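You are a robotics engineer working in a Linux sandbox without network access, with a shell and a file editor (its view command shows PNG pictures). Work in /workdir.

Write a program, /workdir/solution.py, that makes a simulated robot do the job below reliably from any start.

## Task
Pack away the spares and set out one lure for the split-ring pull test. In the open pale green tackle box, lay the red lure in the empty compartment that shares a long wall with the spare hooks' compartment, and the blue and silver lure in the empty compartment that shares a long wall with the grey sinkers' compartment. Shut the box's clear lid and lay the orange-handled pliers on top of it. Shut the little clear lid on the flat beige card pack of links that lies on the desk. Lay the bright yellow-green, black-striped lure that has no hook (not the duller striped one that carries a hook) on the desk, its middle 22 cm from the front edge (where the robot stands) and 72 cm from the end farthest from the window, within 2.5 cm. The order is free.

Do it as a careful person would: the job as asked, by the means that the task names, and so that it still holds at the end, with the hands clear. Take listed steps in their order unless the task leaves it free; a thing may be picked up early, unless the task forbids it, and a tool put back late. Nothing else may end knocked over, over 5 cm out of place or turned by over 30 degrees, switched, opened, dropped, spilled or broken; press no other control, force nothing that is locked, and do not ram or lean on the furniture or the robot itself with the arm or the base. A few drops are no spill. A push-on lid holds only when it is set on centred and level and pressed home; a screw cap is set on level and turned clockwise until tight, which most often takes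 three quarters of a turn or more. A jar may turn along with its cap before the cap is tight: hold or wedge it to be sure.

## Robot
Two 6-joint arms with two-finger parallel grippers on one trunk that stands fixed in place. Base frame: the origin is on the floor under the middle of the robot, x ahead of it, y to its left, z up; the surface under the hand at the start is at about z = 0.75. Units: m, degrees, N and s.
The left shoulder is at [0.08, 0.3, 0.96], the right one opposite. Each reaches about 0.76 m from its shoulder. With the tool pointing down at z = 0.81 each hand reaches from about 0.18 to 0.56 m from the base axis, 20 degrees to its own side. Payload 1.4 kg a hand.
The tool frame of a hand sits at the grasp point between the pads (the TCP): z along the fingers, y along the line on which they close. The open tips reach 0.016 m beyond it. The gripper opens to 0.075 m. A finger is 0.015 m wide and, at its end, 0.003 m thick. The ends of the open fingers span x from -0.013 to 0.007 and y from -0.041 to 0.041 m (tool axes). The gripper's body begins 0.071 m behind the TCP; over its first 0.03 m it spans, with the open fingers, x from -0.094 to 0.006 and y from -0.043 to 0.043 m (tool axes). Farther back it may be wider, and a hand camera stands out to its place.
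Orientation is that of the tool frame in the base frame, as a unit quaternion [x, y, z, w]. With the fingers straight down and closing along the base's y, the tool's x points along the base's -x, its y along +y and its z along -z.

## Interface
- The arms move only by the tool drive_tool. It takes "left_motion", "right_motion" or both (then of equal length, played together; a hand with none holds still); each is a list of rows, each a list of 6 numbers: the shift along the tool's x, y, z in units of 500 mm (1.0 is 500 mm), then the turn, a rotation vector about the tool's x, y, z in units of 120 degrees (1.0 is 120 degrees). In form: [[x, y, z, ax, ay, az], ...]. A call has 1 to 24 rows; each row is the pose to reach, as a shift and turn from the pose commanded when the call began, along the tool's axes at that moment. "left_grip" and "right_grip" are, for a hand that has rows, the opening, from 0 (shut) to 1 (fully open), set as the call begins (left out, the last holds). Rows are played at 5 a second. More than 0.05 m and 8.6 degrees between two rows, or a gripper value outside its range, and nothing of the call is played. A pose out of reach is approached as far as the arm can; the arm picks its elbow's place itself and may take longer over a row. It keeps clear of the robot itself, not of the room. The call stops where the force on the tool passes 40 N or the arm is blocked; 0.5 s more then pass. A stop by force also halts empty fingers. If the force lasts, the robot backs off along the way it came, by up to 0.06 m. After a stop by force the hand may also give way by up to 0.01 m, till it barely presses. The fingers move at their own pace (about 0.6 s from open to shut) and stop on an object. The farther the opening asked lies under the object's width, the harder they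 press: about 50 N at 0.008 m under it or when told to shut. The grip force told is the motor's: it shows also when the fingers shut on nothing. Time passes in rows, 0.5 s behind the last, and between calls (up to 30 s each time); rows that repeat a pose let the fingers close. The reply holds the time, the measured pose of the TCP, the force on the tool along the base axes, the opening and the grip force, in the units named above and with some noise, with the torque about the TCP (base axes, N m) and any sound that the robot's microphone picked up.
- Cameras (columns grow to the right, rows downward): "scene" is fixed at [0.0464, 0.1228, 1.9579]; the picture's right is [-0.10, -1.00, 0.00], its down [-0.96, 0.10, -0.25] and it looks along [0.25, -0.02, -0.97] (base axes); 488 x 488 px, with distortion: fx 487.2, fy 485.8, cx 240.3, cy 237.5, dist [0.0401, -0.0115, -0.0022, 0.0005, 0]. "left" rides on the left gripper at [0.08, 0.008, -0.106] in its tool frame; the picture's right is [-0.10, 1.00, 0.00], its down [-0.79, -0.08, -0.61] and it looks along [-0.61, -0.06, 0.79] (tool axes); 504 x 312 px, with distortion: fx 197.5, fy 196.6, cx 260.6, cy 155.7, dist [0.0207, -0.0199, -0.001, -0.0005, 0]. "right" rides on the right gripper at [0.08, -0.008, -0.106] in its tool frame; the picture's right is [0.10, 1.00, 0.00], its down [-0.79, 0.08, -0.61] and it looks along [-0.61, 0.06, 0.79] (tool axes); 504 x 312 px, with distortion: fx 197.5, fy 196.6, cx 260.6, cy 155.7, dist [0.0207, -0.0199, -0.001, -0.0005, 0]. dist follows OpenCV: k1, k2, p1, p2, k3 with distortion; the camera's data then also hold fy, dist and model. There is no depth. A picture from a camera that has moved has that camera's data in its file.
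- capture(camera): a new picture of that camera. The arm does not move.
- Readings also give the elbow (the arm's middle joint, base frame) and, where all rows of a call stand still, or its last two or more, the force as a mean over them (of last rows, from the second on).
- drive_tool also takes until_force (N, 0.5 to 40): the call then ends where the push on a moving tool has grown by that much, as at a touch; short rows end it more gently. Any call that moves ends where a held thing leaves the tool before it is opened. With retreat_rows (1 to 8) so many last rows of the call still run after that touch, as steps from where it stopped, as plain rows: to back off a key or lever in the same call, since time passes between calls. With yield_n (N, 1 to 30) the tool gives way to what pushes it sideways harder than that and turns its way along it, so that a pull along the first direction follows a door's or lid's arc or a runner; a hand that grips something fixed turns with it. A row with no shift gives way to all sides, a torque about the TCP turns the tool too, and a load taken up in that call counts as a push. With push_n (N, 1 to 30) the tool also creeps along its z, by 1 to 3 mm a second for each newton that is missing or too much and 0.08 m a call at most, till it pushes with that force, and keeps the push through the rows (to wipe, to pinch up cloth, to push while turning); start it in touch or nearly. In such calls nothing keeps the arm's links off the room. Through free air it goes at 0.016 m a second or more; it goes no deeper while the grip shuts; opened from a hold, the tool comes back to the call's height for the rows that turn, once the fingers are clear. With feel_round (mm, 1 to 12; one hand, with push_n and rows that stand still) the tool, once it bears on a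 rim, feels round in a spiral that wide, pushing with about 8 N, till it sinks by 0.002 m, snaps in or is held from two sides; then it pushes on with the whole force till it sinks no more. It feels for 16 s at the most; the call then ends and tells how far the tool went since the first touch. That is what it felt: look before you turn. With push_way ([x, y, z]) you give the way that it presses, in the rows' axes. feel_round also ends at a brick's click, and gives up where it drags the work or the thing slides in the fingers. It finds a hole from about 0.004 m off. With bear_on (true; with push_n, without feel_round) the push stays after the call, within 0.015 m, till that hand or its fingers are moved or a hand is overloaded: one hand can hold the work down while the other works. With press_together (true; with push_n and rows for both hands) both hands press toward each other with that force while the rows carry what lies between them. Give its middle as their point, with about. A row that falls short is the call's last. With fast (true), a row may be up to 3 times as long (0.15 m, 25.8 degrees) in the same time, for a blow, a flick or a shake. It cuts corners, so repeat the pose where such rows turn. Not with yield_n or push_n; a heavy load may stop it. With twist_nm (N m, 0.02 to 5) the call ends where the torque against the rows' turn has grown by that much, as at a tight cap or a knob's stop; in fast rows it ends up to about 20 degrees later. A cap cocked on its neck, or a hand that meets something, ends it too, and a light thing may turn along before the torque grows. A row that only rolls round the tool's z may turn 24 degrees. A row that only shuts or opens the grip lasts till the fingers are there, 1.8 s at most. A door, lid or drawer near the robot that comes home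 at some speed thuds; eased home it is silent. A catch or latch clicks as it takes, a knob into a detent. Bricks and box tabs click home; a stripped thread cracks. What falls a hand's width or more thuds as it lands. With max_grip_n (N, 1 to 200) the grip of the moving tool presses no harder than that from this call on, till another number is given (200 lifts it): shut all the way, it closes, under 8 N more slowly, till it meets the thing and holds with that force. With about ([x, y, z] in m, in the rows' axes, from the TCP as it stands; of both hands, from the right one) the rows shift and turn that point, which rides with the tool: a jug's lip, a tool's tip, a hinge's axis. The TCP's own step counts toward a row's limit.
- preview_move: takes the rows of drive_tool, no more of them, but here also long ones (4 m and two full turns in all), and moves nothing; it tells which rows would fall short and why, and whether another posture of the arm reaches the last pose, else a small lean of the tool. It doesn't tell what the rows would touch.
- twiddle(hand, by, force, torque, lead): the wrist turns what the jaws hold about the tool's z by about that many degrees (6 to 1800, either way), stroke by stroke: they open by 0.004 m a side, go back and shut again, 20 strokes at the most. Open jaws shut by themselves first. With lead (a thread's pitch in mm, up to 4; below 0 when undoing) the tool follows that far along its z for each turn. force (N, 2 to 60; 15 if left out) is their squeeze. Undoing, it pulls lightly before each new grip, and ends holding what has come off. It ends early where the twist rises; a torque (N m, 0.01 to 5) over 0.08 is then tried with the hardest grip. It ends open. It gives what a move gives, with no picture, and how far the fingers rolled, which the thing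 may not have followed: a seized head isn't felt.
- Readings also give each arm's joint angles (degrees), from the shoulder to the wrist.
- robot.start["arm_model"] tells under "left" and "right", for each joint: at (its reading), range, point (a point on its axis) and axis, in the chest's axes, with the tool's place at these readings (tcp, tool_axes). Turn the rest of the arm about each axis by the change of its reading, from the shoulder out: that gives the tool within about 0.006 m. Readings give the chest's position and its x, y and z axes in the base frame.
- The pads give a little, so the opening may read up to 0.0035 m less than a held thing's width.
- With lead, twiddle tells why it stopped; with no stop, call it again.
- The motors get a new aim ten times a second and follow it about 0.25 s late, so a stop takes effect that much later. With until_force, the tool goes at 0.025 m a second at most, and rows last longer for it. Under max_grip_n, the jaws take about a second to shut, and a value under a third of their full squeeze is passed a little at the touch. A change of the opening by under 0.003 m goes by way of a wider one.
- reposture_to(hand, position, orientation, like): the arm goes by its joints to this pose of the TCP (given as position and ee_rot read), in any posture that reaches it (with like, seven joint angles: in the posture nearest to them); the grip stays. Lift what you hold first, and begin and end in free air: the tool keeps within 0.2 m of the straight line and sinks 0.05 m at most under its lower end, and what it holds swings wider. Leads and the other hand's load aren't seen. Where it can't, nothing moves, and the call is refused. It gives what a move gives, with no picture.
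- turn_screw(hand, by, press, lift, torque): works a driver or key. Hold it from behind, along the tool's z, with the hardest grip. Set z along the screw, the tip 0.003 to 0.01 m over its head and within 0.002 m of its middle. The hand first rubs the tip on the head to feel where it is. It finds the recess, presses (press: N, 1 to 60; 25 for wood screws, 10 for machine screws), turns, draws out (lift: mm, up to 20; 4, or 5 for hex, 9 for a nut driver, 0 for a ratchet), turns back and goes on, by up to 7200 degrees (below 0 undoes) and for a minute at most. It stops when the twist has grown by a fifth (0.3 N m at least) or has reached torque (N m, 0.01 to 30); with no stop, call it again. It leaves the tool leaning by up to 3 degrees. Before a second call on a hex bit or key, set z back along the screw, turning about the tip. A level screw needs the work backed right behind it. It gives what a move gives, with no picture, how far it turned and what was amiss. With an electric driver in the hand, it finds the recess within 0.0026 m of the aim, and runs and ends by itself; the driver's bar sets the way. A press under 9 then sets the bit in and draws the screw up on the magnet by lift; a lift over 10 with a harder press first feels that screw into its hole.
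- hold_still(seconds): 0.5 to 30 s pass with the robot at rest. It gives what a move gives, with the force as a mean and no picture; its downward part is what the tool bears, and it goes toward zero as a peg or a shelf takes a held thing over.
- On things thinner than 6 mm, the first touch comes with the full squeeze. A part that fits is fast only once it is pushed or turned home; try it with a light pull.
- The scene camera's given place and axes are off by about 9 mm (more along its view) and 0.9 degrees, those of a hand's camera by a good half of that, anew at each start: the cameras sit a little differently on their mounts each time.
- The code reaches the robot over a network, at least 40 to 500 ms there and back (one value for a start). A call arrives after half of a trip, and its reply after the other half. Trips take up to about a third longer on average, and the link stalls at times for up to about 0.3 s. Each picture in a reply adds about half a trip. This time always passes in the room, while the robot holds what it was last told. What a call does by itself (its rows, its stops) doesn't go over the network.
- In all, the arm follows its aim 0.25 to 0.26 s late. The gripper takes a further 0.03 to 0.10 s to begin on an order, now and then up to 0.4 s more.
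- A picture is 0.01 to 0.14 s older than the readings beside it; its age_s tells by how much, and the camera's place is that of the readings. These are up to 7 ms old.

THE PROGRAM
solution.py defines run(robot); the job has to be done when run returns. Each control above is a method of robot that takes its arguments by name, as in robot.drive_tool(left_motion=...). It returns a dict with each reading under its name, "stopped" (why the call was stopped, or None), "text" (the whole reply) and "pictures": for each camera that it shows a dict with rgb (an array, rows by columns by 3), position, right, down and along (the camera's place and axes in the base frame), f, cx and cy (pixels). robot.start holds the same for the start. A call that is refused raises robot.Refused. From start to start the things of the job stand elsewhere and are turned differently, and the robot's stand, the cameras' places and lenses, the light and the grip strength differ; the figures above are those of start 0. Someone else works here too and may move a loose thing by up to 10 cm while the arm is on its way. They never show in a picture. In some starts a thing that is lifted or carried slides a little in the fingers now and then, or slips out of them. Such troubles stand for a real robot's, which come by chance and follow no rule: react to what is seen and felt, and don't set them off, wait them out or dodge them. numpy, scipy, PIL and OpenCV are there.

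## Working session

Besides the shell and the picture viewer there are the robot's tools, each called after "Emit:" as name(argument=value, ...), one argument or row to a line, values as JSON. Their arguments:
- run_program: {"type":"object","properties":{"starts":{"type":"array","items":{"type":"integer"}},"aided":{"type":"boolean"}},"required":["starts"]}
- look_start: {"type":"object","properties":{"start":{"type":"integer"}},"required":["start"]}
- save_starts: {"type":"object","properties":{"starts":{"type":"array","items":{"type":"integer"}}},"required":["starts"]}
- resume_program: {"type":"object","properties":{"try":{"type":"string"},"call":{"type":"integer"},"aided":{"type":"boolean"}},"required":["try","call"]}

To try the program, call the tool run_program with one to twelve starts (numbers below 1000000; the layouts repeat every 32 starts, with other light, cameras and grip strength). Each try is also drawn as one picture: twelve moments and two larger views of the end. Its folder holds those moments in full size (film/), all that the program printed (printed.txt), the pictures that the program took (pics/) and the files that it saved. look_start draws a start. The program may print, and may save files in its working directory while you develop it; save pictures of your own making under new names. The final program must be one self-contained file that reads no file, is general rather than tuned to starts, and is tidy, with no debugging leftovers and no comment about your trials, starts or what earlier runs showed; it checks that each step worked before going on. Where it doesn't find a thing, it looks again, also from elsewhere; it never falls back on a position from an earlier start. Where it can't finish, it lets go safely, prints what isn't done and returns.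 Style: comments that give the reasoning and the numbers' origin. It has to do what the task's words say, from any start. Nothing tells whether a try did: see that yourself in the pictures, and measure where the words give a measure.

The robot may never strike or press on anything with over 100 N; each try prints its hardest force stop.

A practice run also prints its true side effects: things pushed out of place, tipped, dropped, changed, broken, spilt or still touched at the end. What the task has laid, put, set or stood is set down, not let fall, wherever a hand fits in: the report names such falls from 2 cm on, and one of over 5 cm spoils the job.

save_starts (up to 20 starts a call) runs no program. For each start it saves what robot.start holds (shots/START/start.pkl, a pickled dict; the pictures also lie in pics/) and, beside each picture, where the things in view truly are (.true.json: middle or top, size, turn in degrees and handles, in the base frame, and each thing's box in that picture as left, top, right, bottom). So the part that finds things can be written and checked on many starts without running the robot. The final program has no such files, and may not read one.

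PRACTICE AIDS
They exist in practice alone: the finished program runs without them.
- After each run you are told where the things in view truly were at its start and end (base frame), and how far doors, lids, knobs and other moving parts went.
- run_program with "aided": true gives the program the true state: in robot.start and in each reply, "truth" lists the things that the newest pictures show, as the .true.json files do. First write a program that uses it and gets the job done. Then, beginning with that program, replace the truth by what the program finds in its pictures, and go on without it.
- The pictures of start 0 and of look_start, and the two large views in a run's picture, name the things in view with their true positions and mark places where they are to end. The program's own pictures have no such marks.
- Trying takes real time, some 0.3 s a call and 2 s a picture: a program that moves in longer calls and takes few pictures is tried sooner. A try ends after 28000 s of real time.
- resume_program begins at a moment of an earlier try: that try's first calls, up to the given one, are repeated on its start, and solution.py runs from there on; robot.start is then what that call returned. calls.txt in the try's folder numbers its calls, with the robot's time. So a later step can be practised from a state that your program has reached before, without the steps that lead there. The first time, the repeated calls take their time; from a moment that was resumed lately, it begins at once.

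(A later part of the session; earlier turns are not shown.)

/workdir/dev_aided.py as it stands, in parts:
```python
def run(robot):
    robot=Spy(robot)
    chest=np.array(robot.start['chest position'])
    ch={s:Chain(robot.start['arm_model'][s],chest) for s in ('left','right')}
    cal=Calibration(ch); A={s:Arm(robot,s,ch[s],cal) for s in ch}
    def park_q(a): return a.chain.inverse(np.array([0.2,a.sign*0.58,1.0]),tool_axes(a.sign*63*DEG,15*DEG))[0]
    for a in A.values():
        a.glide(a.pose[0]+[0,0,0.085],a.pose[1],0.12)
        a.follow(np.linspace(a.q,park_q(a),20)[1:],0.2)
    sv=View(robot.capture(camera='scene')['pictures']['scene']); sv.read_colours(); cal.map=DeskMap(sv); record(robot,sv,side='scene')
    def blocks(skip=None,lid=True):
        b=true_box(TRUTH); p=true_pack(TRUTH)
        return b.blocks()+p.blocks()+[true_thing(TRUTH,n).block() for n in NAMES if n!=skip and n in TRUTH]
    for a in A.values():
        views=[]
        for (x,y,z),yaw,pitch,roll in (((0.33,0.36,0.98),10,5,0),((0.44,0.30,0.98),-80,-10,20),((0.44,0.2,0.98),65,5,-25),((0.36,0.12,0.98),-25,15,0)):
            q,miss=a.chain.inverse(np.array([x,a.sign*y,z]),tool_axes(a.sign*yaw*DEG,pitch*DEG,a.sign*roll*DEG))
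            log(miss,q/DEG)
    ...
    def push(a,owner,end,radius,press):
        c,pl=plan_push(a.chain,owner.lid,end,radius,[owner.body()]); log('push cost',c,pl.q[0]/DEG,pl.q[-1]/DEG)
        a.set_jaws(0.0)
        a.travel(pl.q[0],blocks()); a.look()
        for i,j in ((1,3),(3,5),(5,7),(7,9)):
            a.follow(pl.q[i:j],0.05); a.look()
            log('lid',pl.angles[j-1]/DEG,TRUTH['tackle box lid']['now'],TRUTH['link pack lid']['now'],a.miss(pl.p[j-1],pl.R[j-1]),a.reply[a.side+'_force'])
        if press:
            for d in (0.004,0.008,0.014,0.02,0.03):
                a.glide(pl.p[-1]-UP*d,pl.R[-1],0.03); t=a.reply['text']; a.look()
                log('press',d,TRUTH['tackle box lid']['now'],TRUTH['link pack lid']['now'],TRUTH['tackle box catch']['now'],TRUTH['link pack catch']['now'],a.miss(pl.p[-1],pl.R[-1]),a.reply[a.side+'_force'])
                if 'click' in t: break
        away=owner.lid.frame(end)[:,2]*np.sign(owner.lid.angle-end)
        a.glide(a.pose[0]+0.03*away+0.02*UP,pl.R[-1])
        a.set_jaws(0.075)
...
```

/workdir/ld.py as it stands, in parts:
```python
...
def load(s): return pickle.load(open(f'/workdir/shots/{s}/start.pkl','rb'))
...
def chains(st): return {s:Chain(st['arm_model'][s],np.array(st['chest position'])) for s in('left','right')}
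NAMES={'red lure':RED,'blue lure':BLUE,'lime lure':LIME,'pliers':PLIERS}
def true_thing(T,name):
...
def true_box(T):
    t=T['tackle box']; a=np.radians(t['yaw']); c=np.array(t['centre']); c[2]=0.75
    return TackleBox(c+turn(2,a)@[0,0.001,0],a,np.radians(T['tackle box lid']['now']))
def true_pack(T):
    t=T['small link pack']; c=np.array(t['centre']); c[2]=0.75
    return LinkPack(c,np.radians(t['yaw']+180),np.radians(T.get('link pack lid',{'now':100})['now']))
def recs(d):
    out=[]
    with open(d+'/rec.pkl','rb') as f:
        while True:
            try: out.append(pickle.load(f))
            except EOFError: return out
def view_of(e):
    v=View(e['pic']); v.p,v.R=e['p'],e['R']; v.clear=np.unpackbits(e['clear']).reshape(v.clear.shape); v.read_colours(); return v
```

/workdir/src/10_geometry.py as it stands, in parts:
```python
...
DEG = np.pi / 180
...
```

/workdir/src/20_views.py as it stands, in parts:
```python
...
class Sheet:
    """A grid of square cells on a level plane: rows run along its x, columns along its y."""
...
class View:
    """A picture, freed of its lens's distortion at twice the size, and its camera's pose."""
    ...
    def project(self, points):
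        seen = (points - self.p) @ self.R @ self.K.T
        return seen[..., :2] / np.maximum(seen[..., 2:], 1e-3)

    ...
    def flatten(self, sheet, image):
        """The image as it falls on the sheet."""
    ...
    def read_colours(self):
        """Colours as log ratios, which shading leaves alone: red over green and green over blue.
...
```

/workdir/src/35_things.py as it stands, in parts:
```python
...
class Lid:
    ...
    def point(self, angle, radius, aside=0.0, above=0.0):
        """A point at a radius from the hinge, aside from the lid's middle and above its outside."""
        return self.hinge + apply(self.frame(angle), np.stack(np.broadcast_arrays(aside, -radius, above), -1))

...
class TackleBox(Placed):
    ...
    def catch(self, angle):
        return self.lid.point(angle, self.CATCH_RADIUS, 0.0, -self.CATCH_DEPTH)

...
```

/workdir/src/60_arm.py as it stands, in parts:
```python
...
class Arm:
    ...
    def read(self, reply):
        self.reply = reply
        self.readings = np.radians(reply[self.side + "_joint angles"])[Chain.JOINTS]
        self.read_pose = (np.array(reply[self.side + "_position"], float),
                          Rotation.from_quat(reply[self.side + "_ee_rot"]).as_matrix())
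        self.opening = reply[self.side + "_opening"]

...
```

View /workdir/v/a.png

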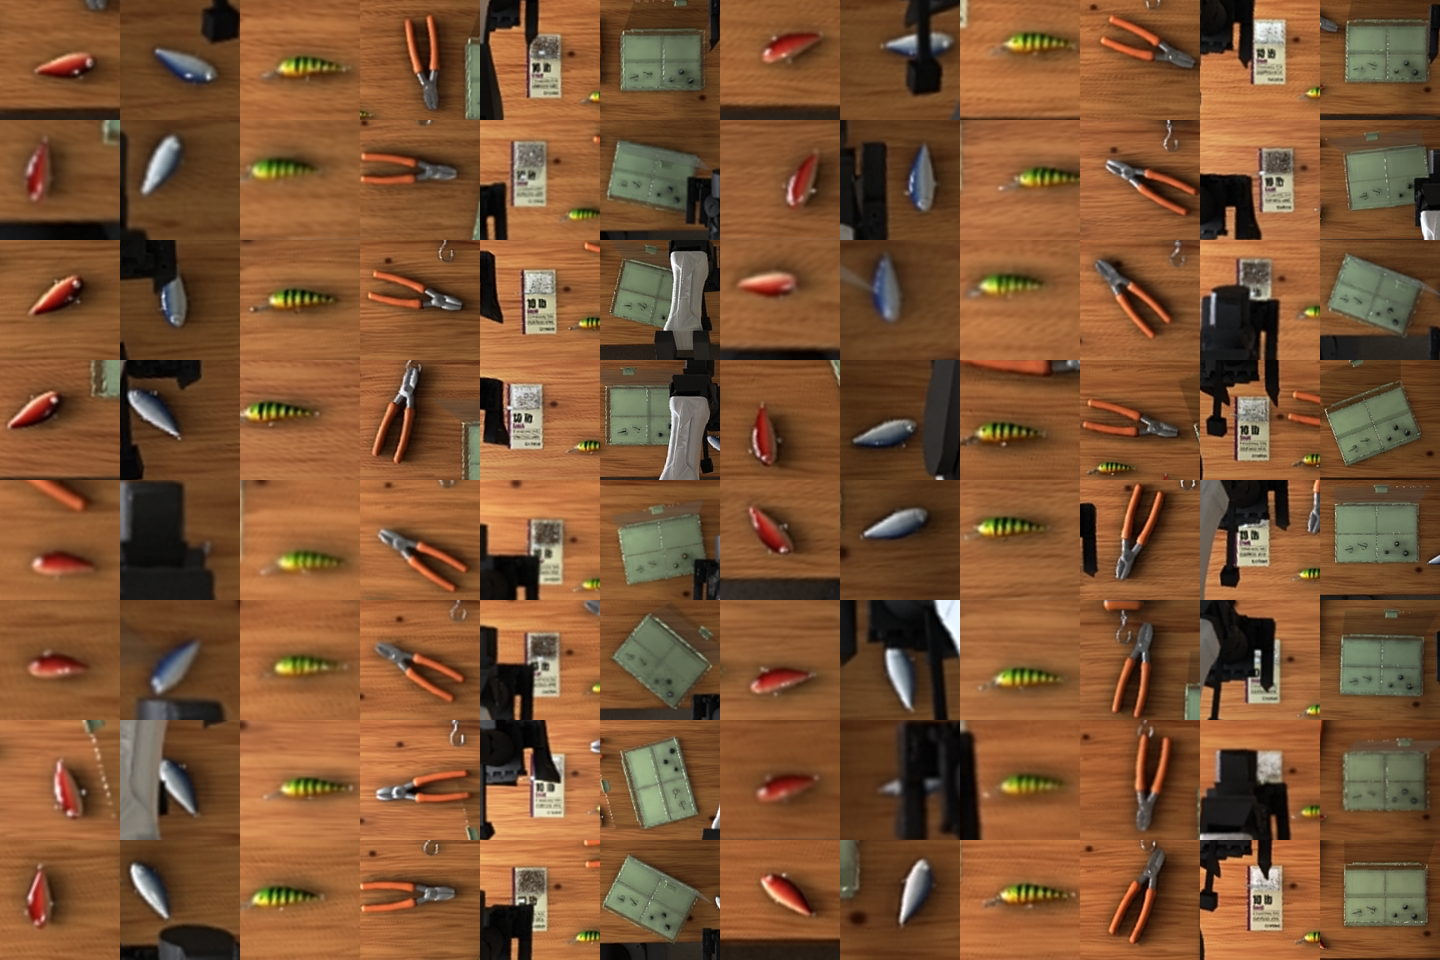

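```bash
cd /workdir && python -c "import matplotlib; print(matplotlib.__version__)"; cat > t8.py <<'E'
exec(open('ld.py').read())
names=['red lure','blue lure','lime lure','pliers','small link pack','tackle box']
def plot(pts,cols,title):
    im=np.full((330,330,3),255,np.uint8)
    for g in np.arange(-1,2.1,0.5):
        k=int((g+1)*100); cv2.line(im,(k,0),(k,330),(200,200,200) if g else (0,0,0)); cv2.line(im,(0,329-k),(330,329-k),(200,200,200) if g else (0,0,0))
    for (a,b),c in zip(pts,cols):
        x,y=int((a+1)*100),329-int((b+1)*100)
        if 0<=x<330 and 0<=y<330: im[y,x]=c
    cv2.putText(im,title,(3,14),0,0.5,(0,0,0)); return im
out=[]
for cams in (['scene'],['left','right']):
    P={n:[] for n in names}
    for s in range(32):
        st=load(s)
        for cam in cams:
            T={t['name']:t for t in json.load(open(f'shots/{s}/pics/000_{cam}.true.json'))['things']}
            v=View(st['pictures'][cam]); v.read_colours()
            for n in names:
                if n not in T: continue
                l,t,r,b=[2*x for x in T[n]['box']]
                sl=np.s_[max(t-4,0):max(b+4,0),max(l-4,0):max(r+4,0)]
                a=np.c_[v.red[sl].ravel()-v.wood_colour[0]+0.44,v.yellow[sl].ravel()-v.wood_colour[1]+0.57,v.rgb[sl].reshape(-1,3)]
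                a=a[a[:,2:].max(1)>40]
                if len(a): P[n].append(a[np.random.permutation(len(a))[:1500]])
    out.append(np.hstack([plot(np.vstack(P[n])[:,:2],np.vstack(P[n])[:,2:],n+' '+cams[0]) for n in names]))
M=np.vstack(out); M=np.vstack([M[:,:990],M[:,990:]])
cv2.imwrite('v/a.png',M[...,::-1])
E
python t8.py
```

```text
Traceback (most recent call last):
  File "<string>", line 1, in <module>
    import matplotlib; print(matplotlib.__version__)
    ^^^^^^^^^^^^^^^^^
ModuleNotFoundError: No module named 'matplotlib'
Traceback (most recent call last):
  File "/workdir/t8.py", line 21, in <module>
    l,t,r,b=[2*x for x in T[n]['box']]
                          ~~~~^^^^^^^
KeyError: 'box'
```

View /workdir/v/a.png

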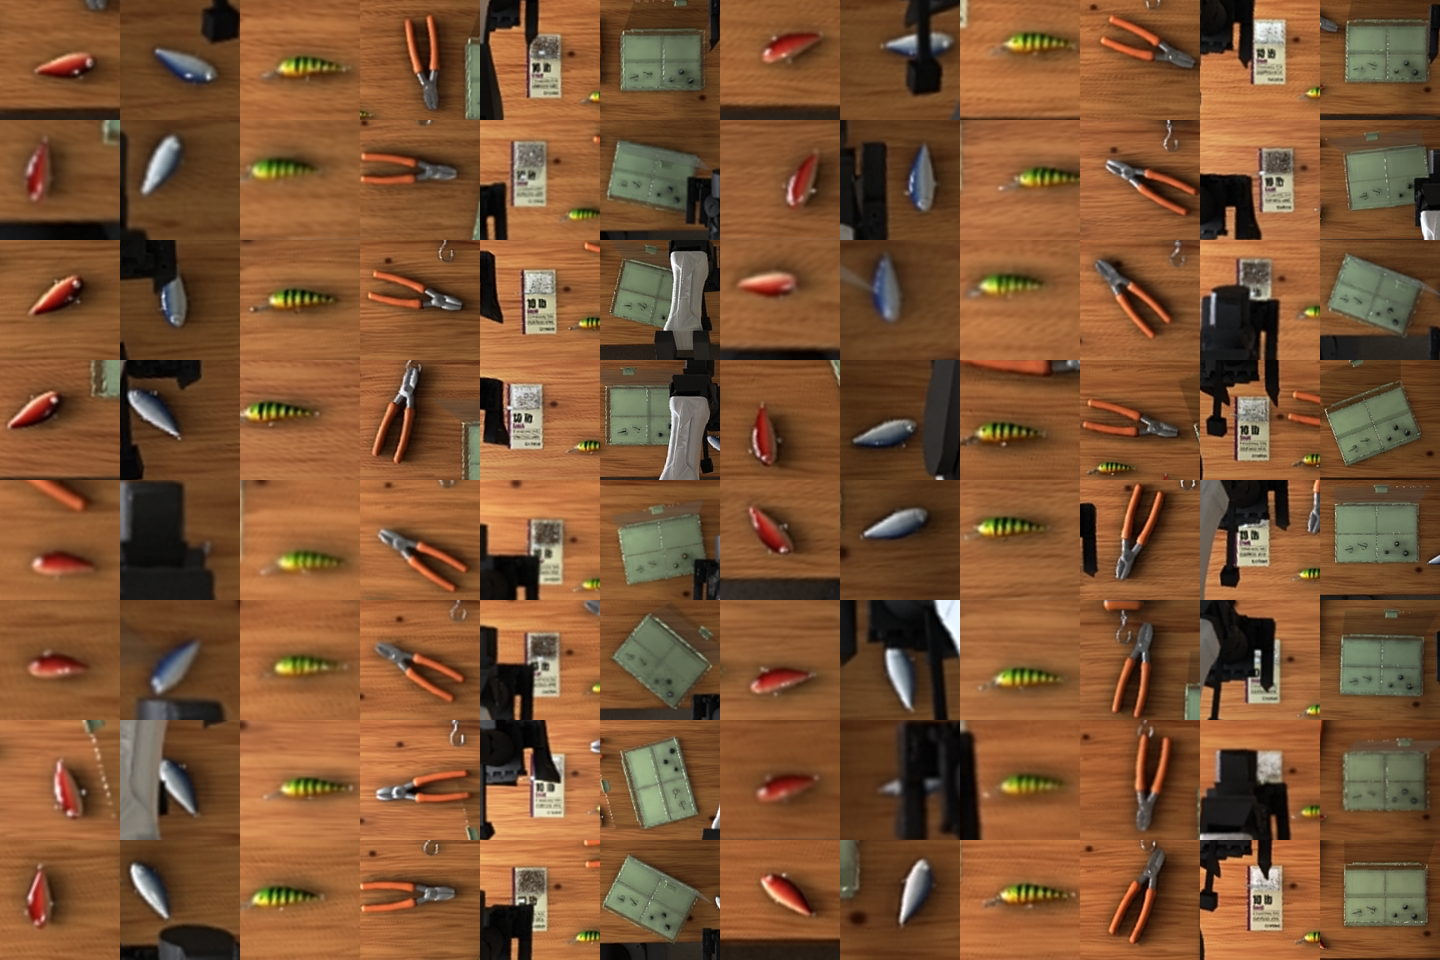

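```bash
cd /workdir && sed -i "s/if n not in T: continue/if 'box' not in T.get(n,{}): continue/" t8.py && python t8.py
```

```text
(no output)
```

View /workdir/v/a.png

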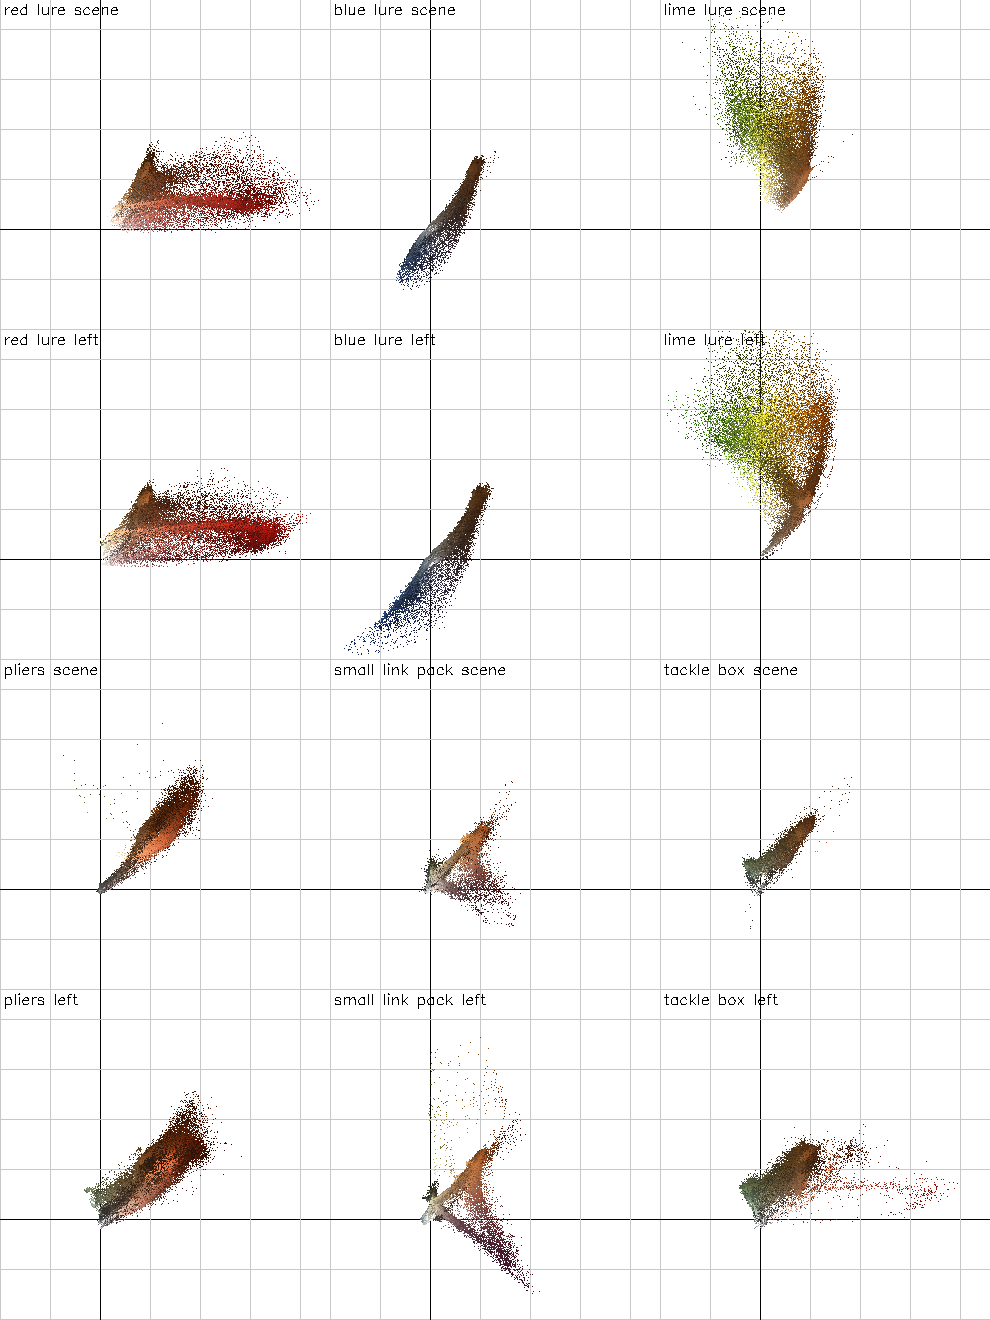

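```bash
cd /workdir && cat > t7.py <<'E'
exec(open('ld.py').read())
R={e['call']:e for e in recs('runs/008_start0')}
def tr(e): return {t['name']:t for t in e['truth']}
G=np.array([0.0115,0.002,0])
def flat(call,name,size,cell,z=None):
    e=R[call]; v=view_of(e); t=tr(e)[name]; c=np.array(t['centre'])-G
    if z is not None: c[2]=z
    sh=Sheet(c,size,cell,np.radians(t['yaw'])-np.pi/2)
    im=v.flatten(sh,v.rgb); im=np.clip(im.astype(float)*150/np.median(im[...,0]),0,255).astype(np.uint8)
    h,w=im.shape[:2]
    for k in range(-15,16):
        x=int(round(w/2+k*0.01/cell)); y=int(round(h/2+k*0.01/cell))
        col=(0,255,255) if k else (255,255,255)
        if 0<=x<w: im[::4,x]=col
        if 0<=y<h: im[y,::4]=col
    cv2.putText(im,f'{name} {call}',(3,14),0,0.5,(255,255,0)); return im
a=[flat(c,n,(0.06,0.11),0.00022) for c,n in((43,'red lure'),(45,'red lure'),(62,'blue lure'),(64,'blue lure'),(157,'lime lure'),(159,'lime lure'))]
b=[flat(c,'pliers',(0.08,0.2),0.0004) for c in (111,43,9)]
M=np.vstack([np.hstack(a[:3]),np.hstack(a[3:]),np.hstack(b)])
cv2.imwrite('v/a.png',M[...,::-1])
E
python t7.py
```

```text
(no output)
```

View /workdir/v/a.png

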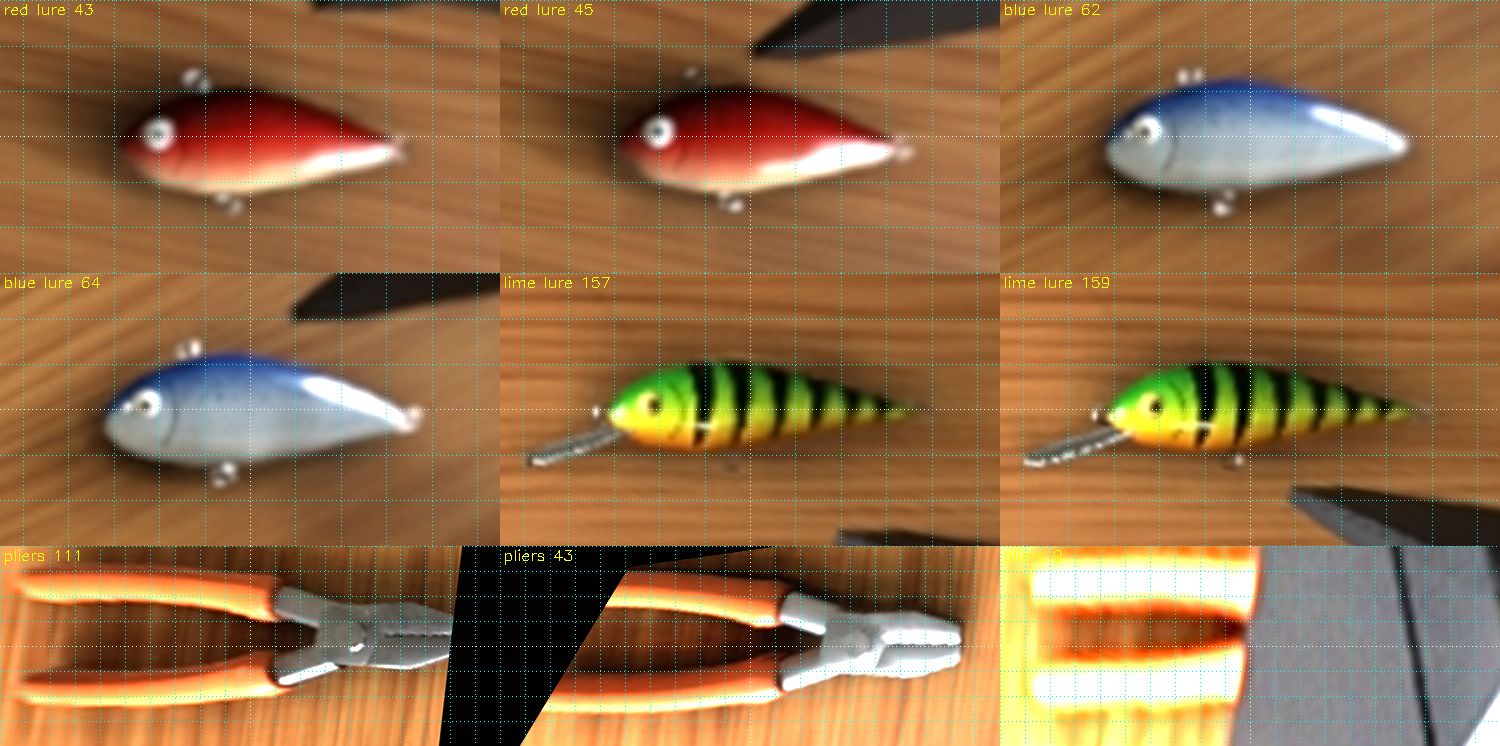

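```bash
cd /workdir && sed -i '/^a=\[/,$d' t7.py && cat >> t7.py <<'E'
a=[flat(c,'small link pack',(0.15,0.125),0.00033,0.752) for c in (130,133,155,7)]
b=[flat(c,'tackle box',(0.25,0.34),0.00066,0.753) for c in (24,40,107)]
b=[np.pad(x,((0,0),(0,0),(0,0))) for x in b]
A=np.hstack(a); B=np.hstack(b); w=max(A.shape[1],B.shape[1])
M=np.vstack([np.pad(X,((0,0),(0,w-X.shape[1]),(0,0))) for X in (A,B)])
cv2.imwrite('v/a.png',M[...,::-1])
print(tr(R[130])['small link pack'],tr(R[130])['link pack lid'],tr(R[130])['link pack catch'])
E
sed -i 's/\*150\/np.median(im\[...,0\])/*1.2/' t7.py; python t7.py
```

```text
{'name': 'small link pack', 'centre': [0.4, 0.25, 0.754], 'size': [0.064, 0.118, 0.009], 'yaw': -90.0, 'tilt': 0, 'foot_top_z': [0.75, 0.759]} {'name': 'link pack lid', 'centre': [0.41, 0.247, 0.782], 'handles': [[0.406, 0.247, 0.803]], 'moves': 'turns', 'axis': [0.0, -1.0, 0.0], 'pivot': [0.414, 0.247, 0.76], 'now': 100.0, 'shut_open': [0.0, 170.0]} {'name': 'link pack catch', 'centre': [0.41, 0.247, 0.801], 'moves': 'turns', 'axis': [0.0, -1.0, 0.0], 'pivot': [0.407, 0.247, 0.801], 'now': -0.0, 'shut_open': [0.0, 30.0]}
```

View /workdir/v/a.png

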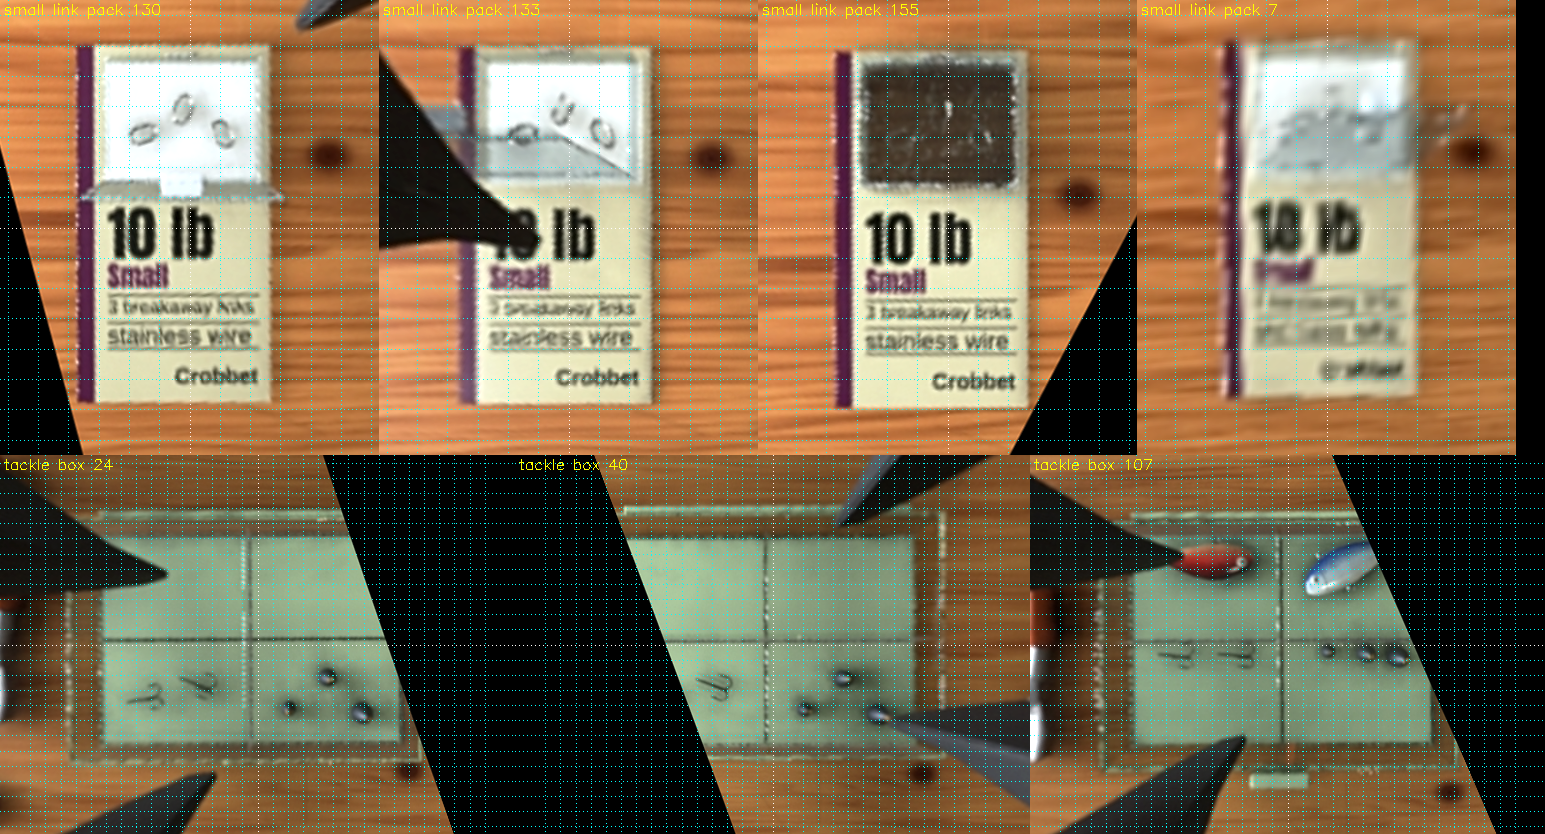

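```bash
cd /workdir && cat > t8.py <<'E'
exec(open('ld.py').read())
W={c:[] for c in ('scene','left','right')}
ims=[]
for s in range(32):
    st=load(s)
    for cam in W:
        v=View(st['pictures'][cam]); v.read_colours(); W[cam].append((*v.wood_colour,np.median(v.rgb[...,1][v.wood])))
        if cam=='scene' and s in (1,5,9,13,20,27):
            sh=Sheet((0.55,0,0.75),(0.9,1.6),0.0022,np.pi); ims.append(v.flatten(sh,v.rgb))
for c in W: print(c,np.percentile(W[c],[0,10,50,90,100],axis=0).T)
R=recs('runs/008_start0')
print([(e['call'],np.round(view_of(e).wood_colour,2).tolist()) for e in R[::4]])
cv2.imwrite('v/a.png',np.vstack([np.hstack(ims[i:i+2]) for i in (0,2,4)])[...,::-1])
E
python t8.py
```

```text
scene [[ 0.323  0.418  0.437  0.47   0.497]
 [ 0.513  0.55   0.582  0.61   0.616]
 [53.    60.1   72.    80.8   84.   ]]
left [[  0.305   0.417   0.454   0.49    0.522]
 [  0.496   0.55    0.575   0.603   0.647]
 [ 77.     82.     95.    106.9   116.   ]]
right [[ 0.361  0.392  0.405  0.45   0.488]
 [ 0.499  0.524  0.588  0.613  0.622]
 [57.    60.    66.    70.    78.   ]]
[(5, [0.4399999976158142, 0.5899999737739563]), (13, [0.4399999976158142, 0.5799999833106995]), (22, [0.4099999964237213, 0.5799999833106995]), (32, [0.4099999964237213, 0.6000000238418579]), (43, [0.4099999964237213, 0.5]), (53, [0.3799999952316284, 0.5600000023841858]), (64, [0.4099999964237213, 0.5799999833106995]), (76, [0.3700000047683716, 0.5400000214576721]), (87, [0.38999998569488525, 0.5400000214576721]), (95, [0.38999998569488525, 0.5600000023841858]), (103, [0.3799999952316284, 0.5600000023841858]), (117, [0.41999998688697815, 0.5299999713897705]), (128, [0.41999998688697815, 0.6000000238418579]), (137, [0.44999998807907104, 0.550000011920929]), (145, [0.4399999976158142, 0.5600000023841858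]), (155, [0.44999998807907104, 0.5600000023841858]), (165, [0.44999998807907104, 0.5899999737739563]), (176, [0.4399999976158142, 0.5899999737739563])]
```

View /workdir/v/a.png

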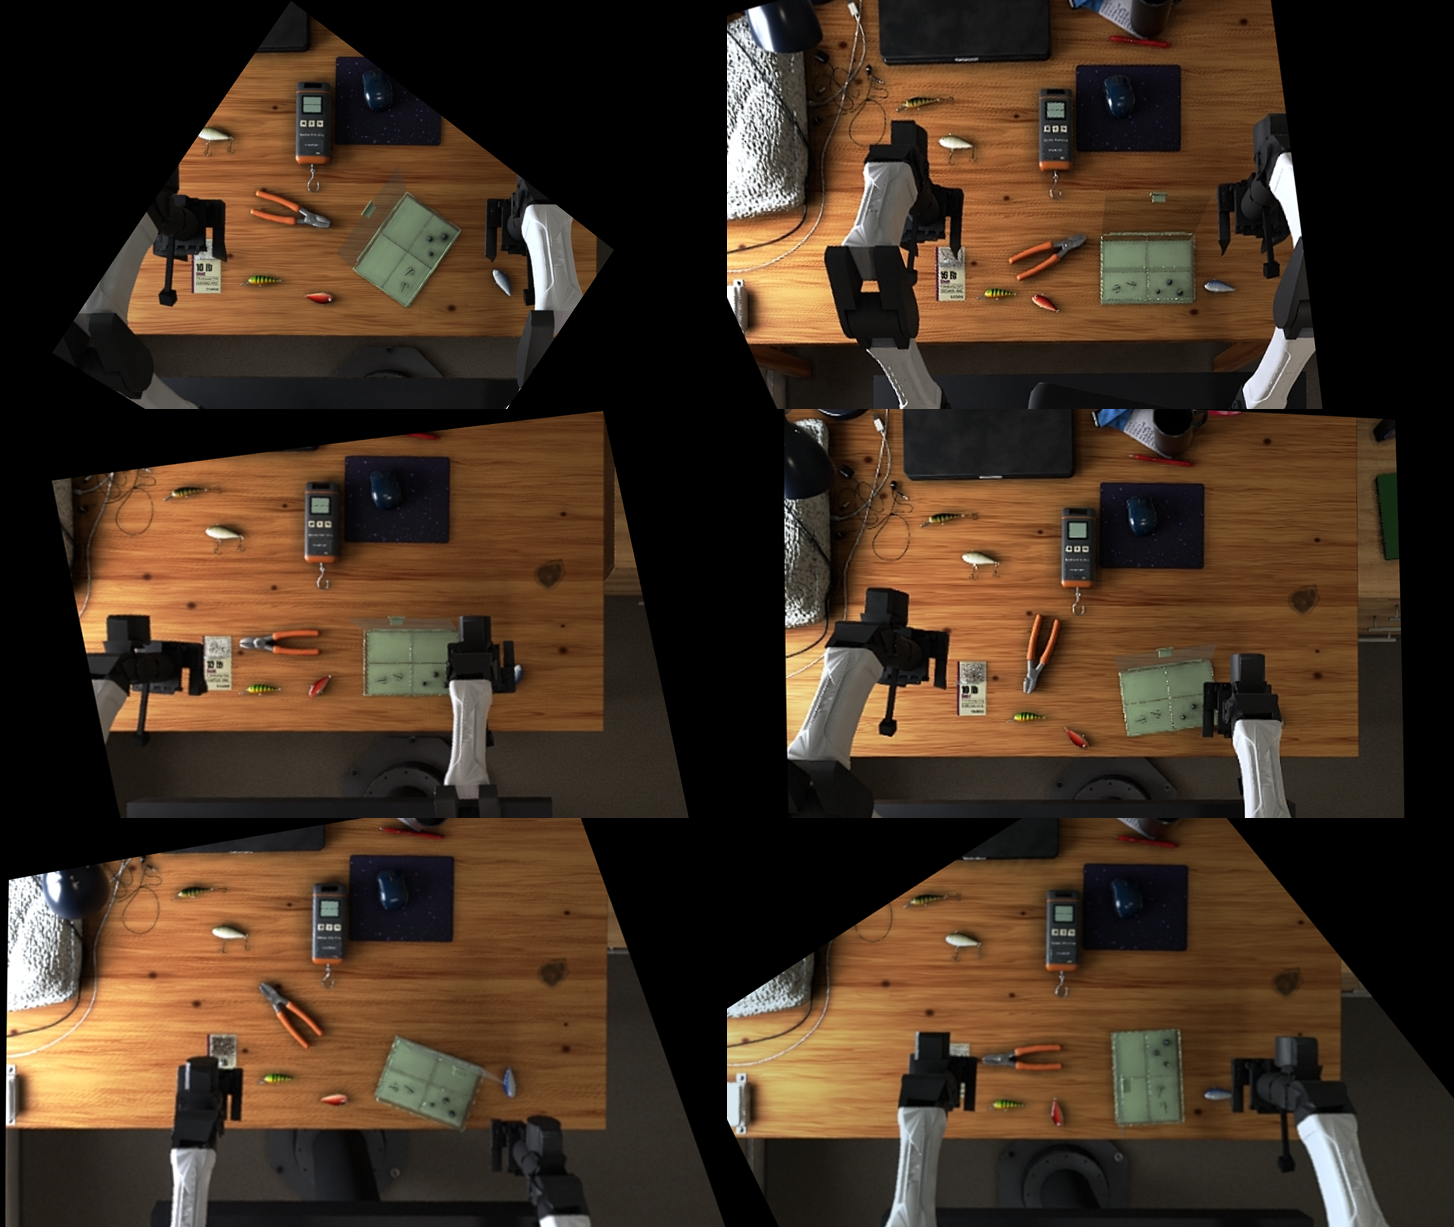

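```bash
cd /workdir && cat > t8.py <<'E'
exec(open('ld.py').read())
R=recs('runs/008_start0'); G=np.array([0.0115,0.002,0]); ims=[]
for e in R:
    T={t['name']:t for t in e['truth']}
    if 'tackle box catch' not in T or 'tackle box' not in T or 'tackle box lid' not in T: continue
    if e['call'] in (5,107): print(T['tackle box catch'],T['tackle box lid'],T['tackle box'])
    b=true_box(T); v=view_of(e); c=b.catch(b.lid.angle)-G; u=v.project(c).astype(int)
    if not(40<u[0]<v.rgb.shape[1]-40 and 40<u[1]<v.rgb.shape[0]-40) or not v.clear[u[1],u[0]]: continue
    r=int(np.clip(0.04*v.K[0,0]/np.linalg.norm(c-v.p),20,120))
    im=np.pad(v.rgb,((200,200),(200,200),(0,0)))[u[1]+200-r:u[1]+200+r,u[0]+200-r:u[0]+200+r]
    im=cv2.resize(im,(240,240)); 
    for a in (-0.015,0.015):
        for d in (0,-0.016):
            w=(v.project(b.lid.point(b.lid.angle,0.1435,a,d)-G)-u+r)*120/r; cv2.circle(im,tuple(int(x) for x in w),2,(255,0,255) if d else (0,255,255),-1)
    cv2.putText(im,'%d %.0f'%(e['call'],b.lid.angle/DEG),(3,14),0,0.5,(255,255,0)); ims.append(im)
ims=ims[:18]; ims+=[ims[0]*0]*(18-len(ims))
cv2.imwrite('v/a.png',np.vstack([np.hstack(ims[i:i+6]) for i in (0,6,12)])[...,::-1])
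E
python t8.py
```

```text
{'name': 'tackle box catch', 'centre': [0.344, -0.175, 0.779], 'moves': 'turns', 'axis': [0.03, 1.0, 0.0], 'pivot': [0.344, -0.175, 0.787], 'now': -0.0, 'shut_open': [0.0, 30.0]} {'name': 'tackle box lid', 'centre': [0.417, -0.177, 0.788], 'handles': [[0.341, -0.174, 0.788]], 'moves': 'turns', 'axis': [0.03, 1.0, 0.0], 'pivot': [0.488, -0.179, 0.787], 'now': -0.0, 'shut_open': [0.0, 115.0]} {'name': 'tackle box', 'centre': [0.416, -0.177, 0.768], 'size': [0.2, 0.142, 0.036], 'yaw': -92.0, 'tilt': 0, 'foot_top_z': [0.75, 0.786]}
```

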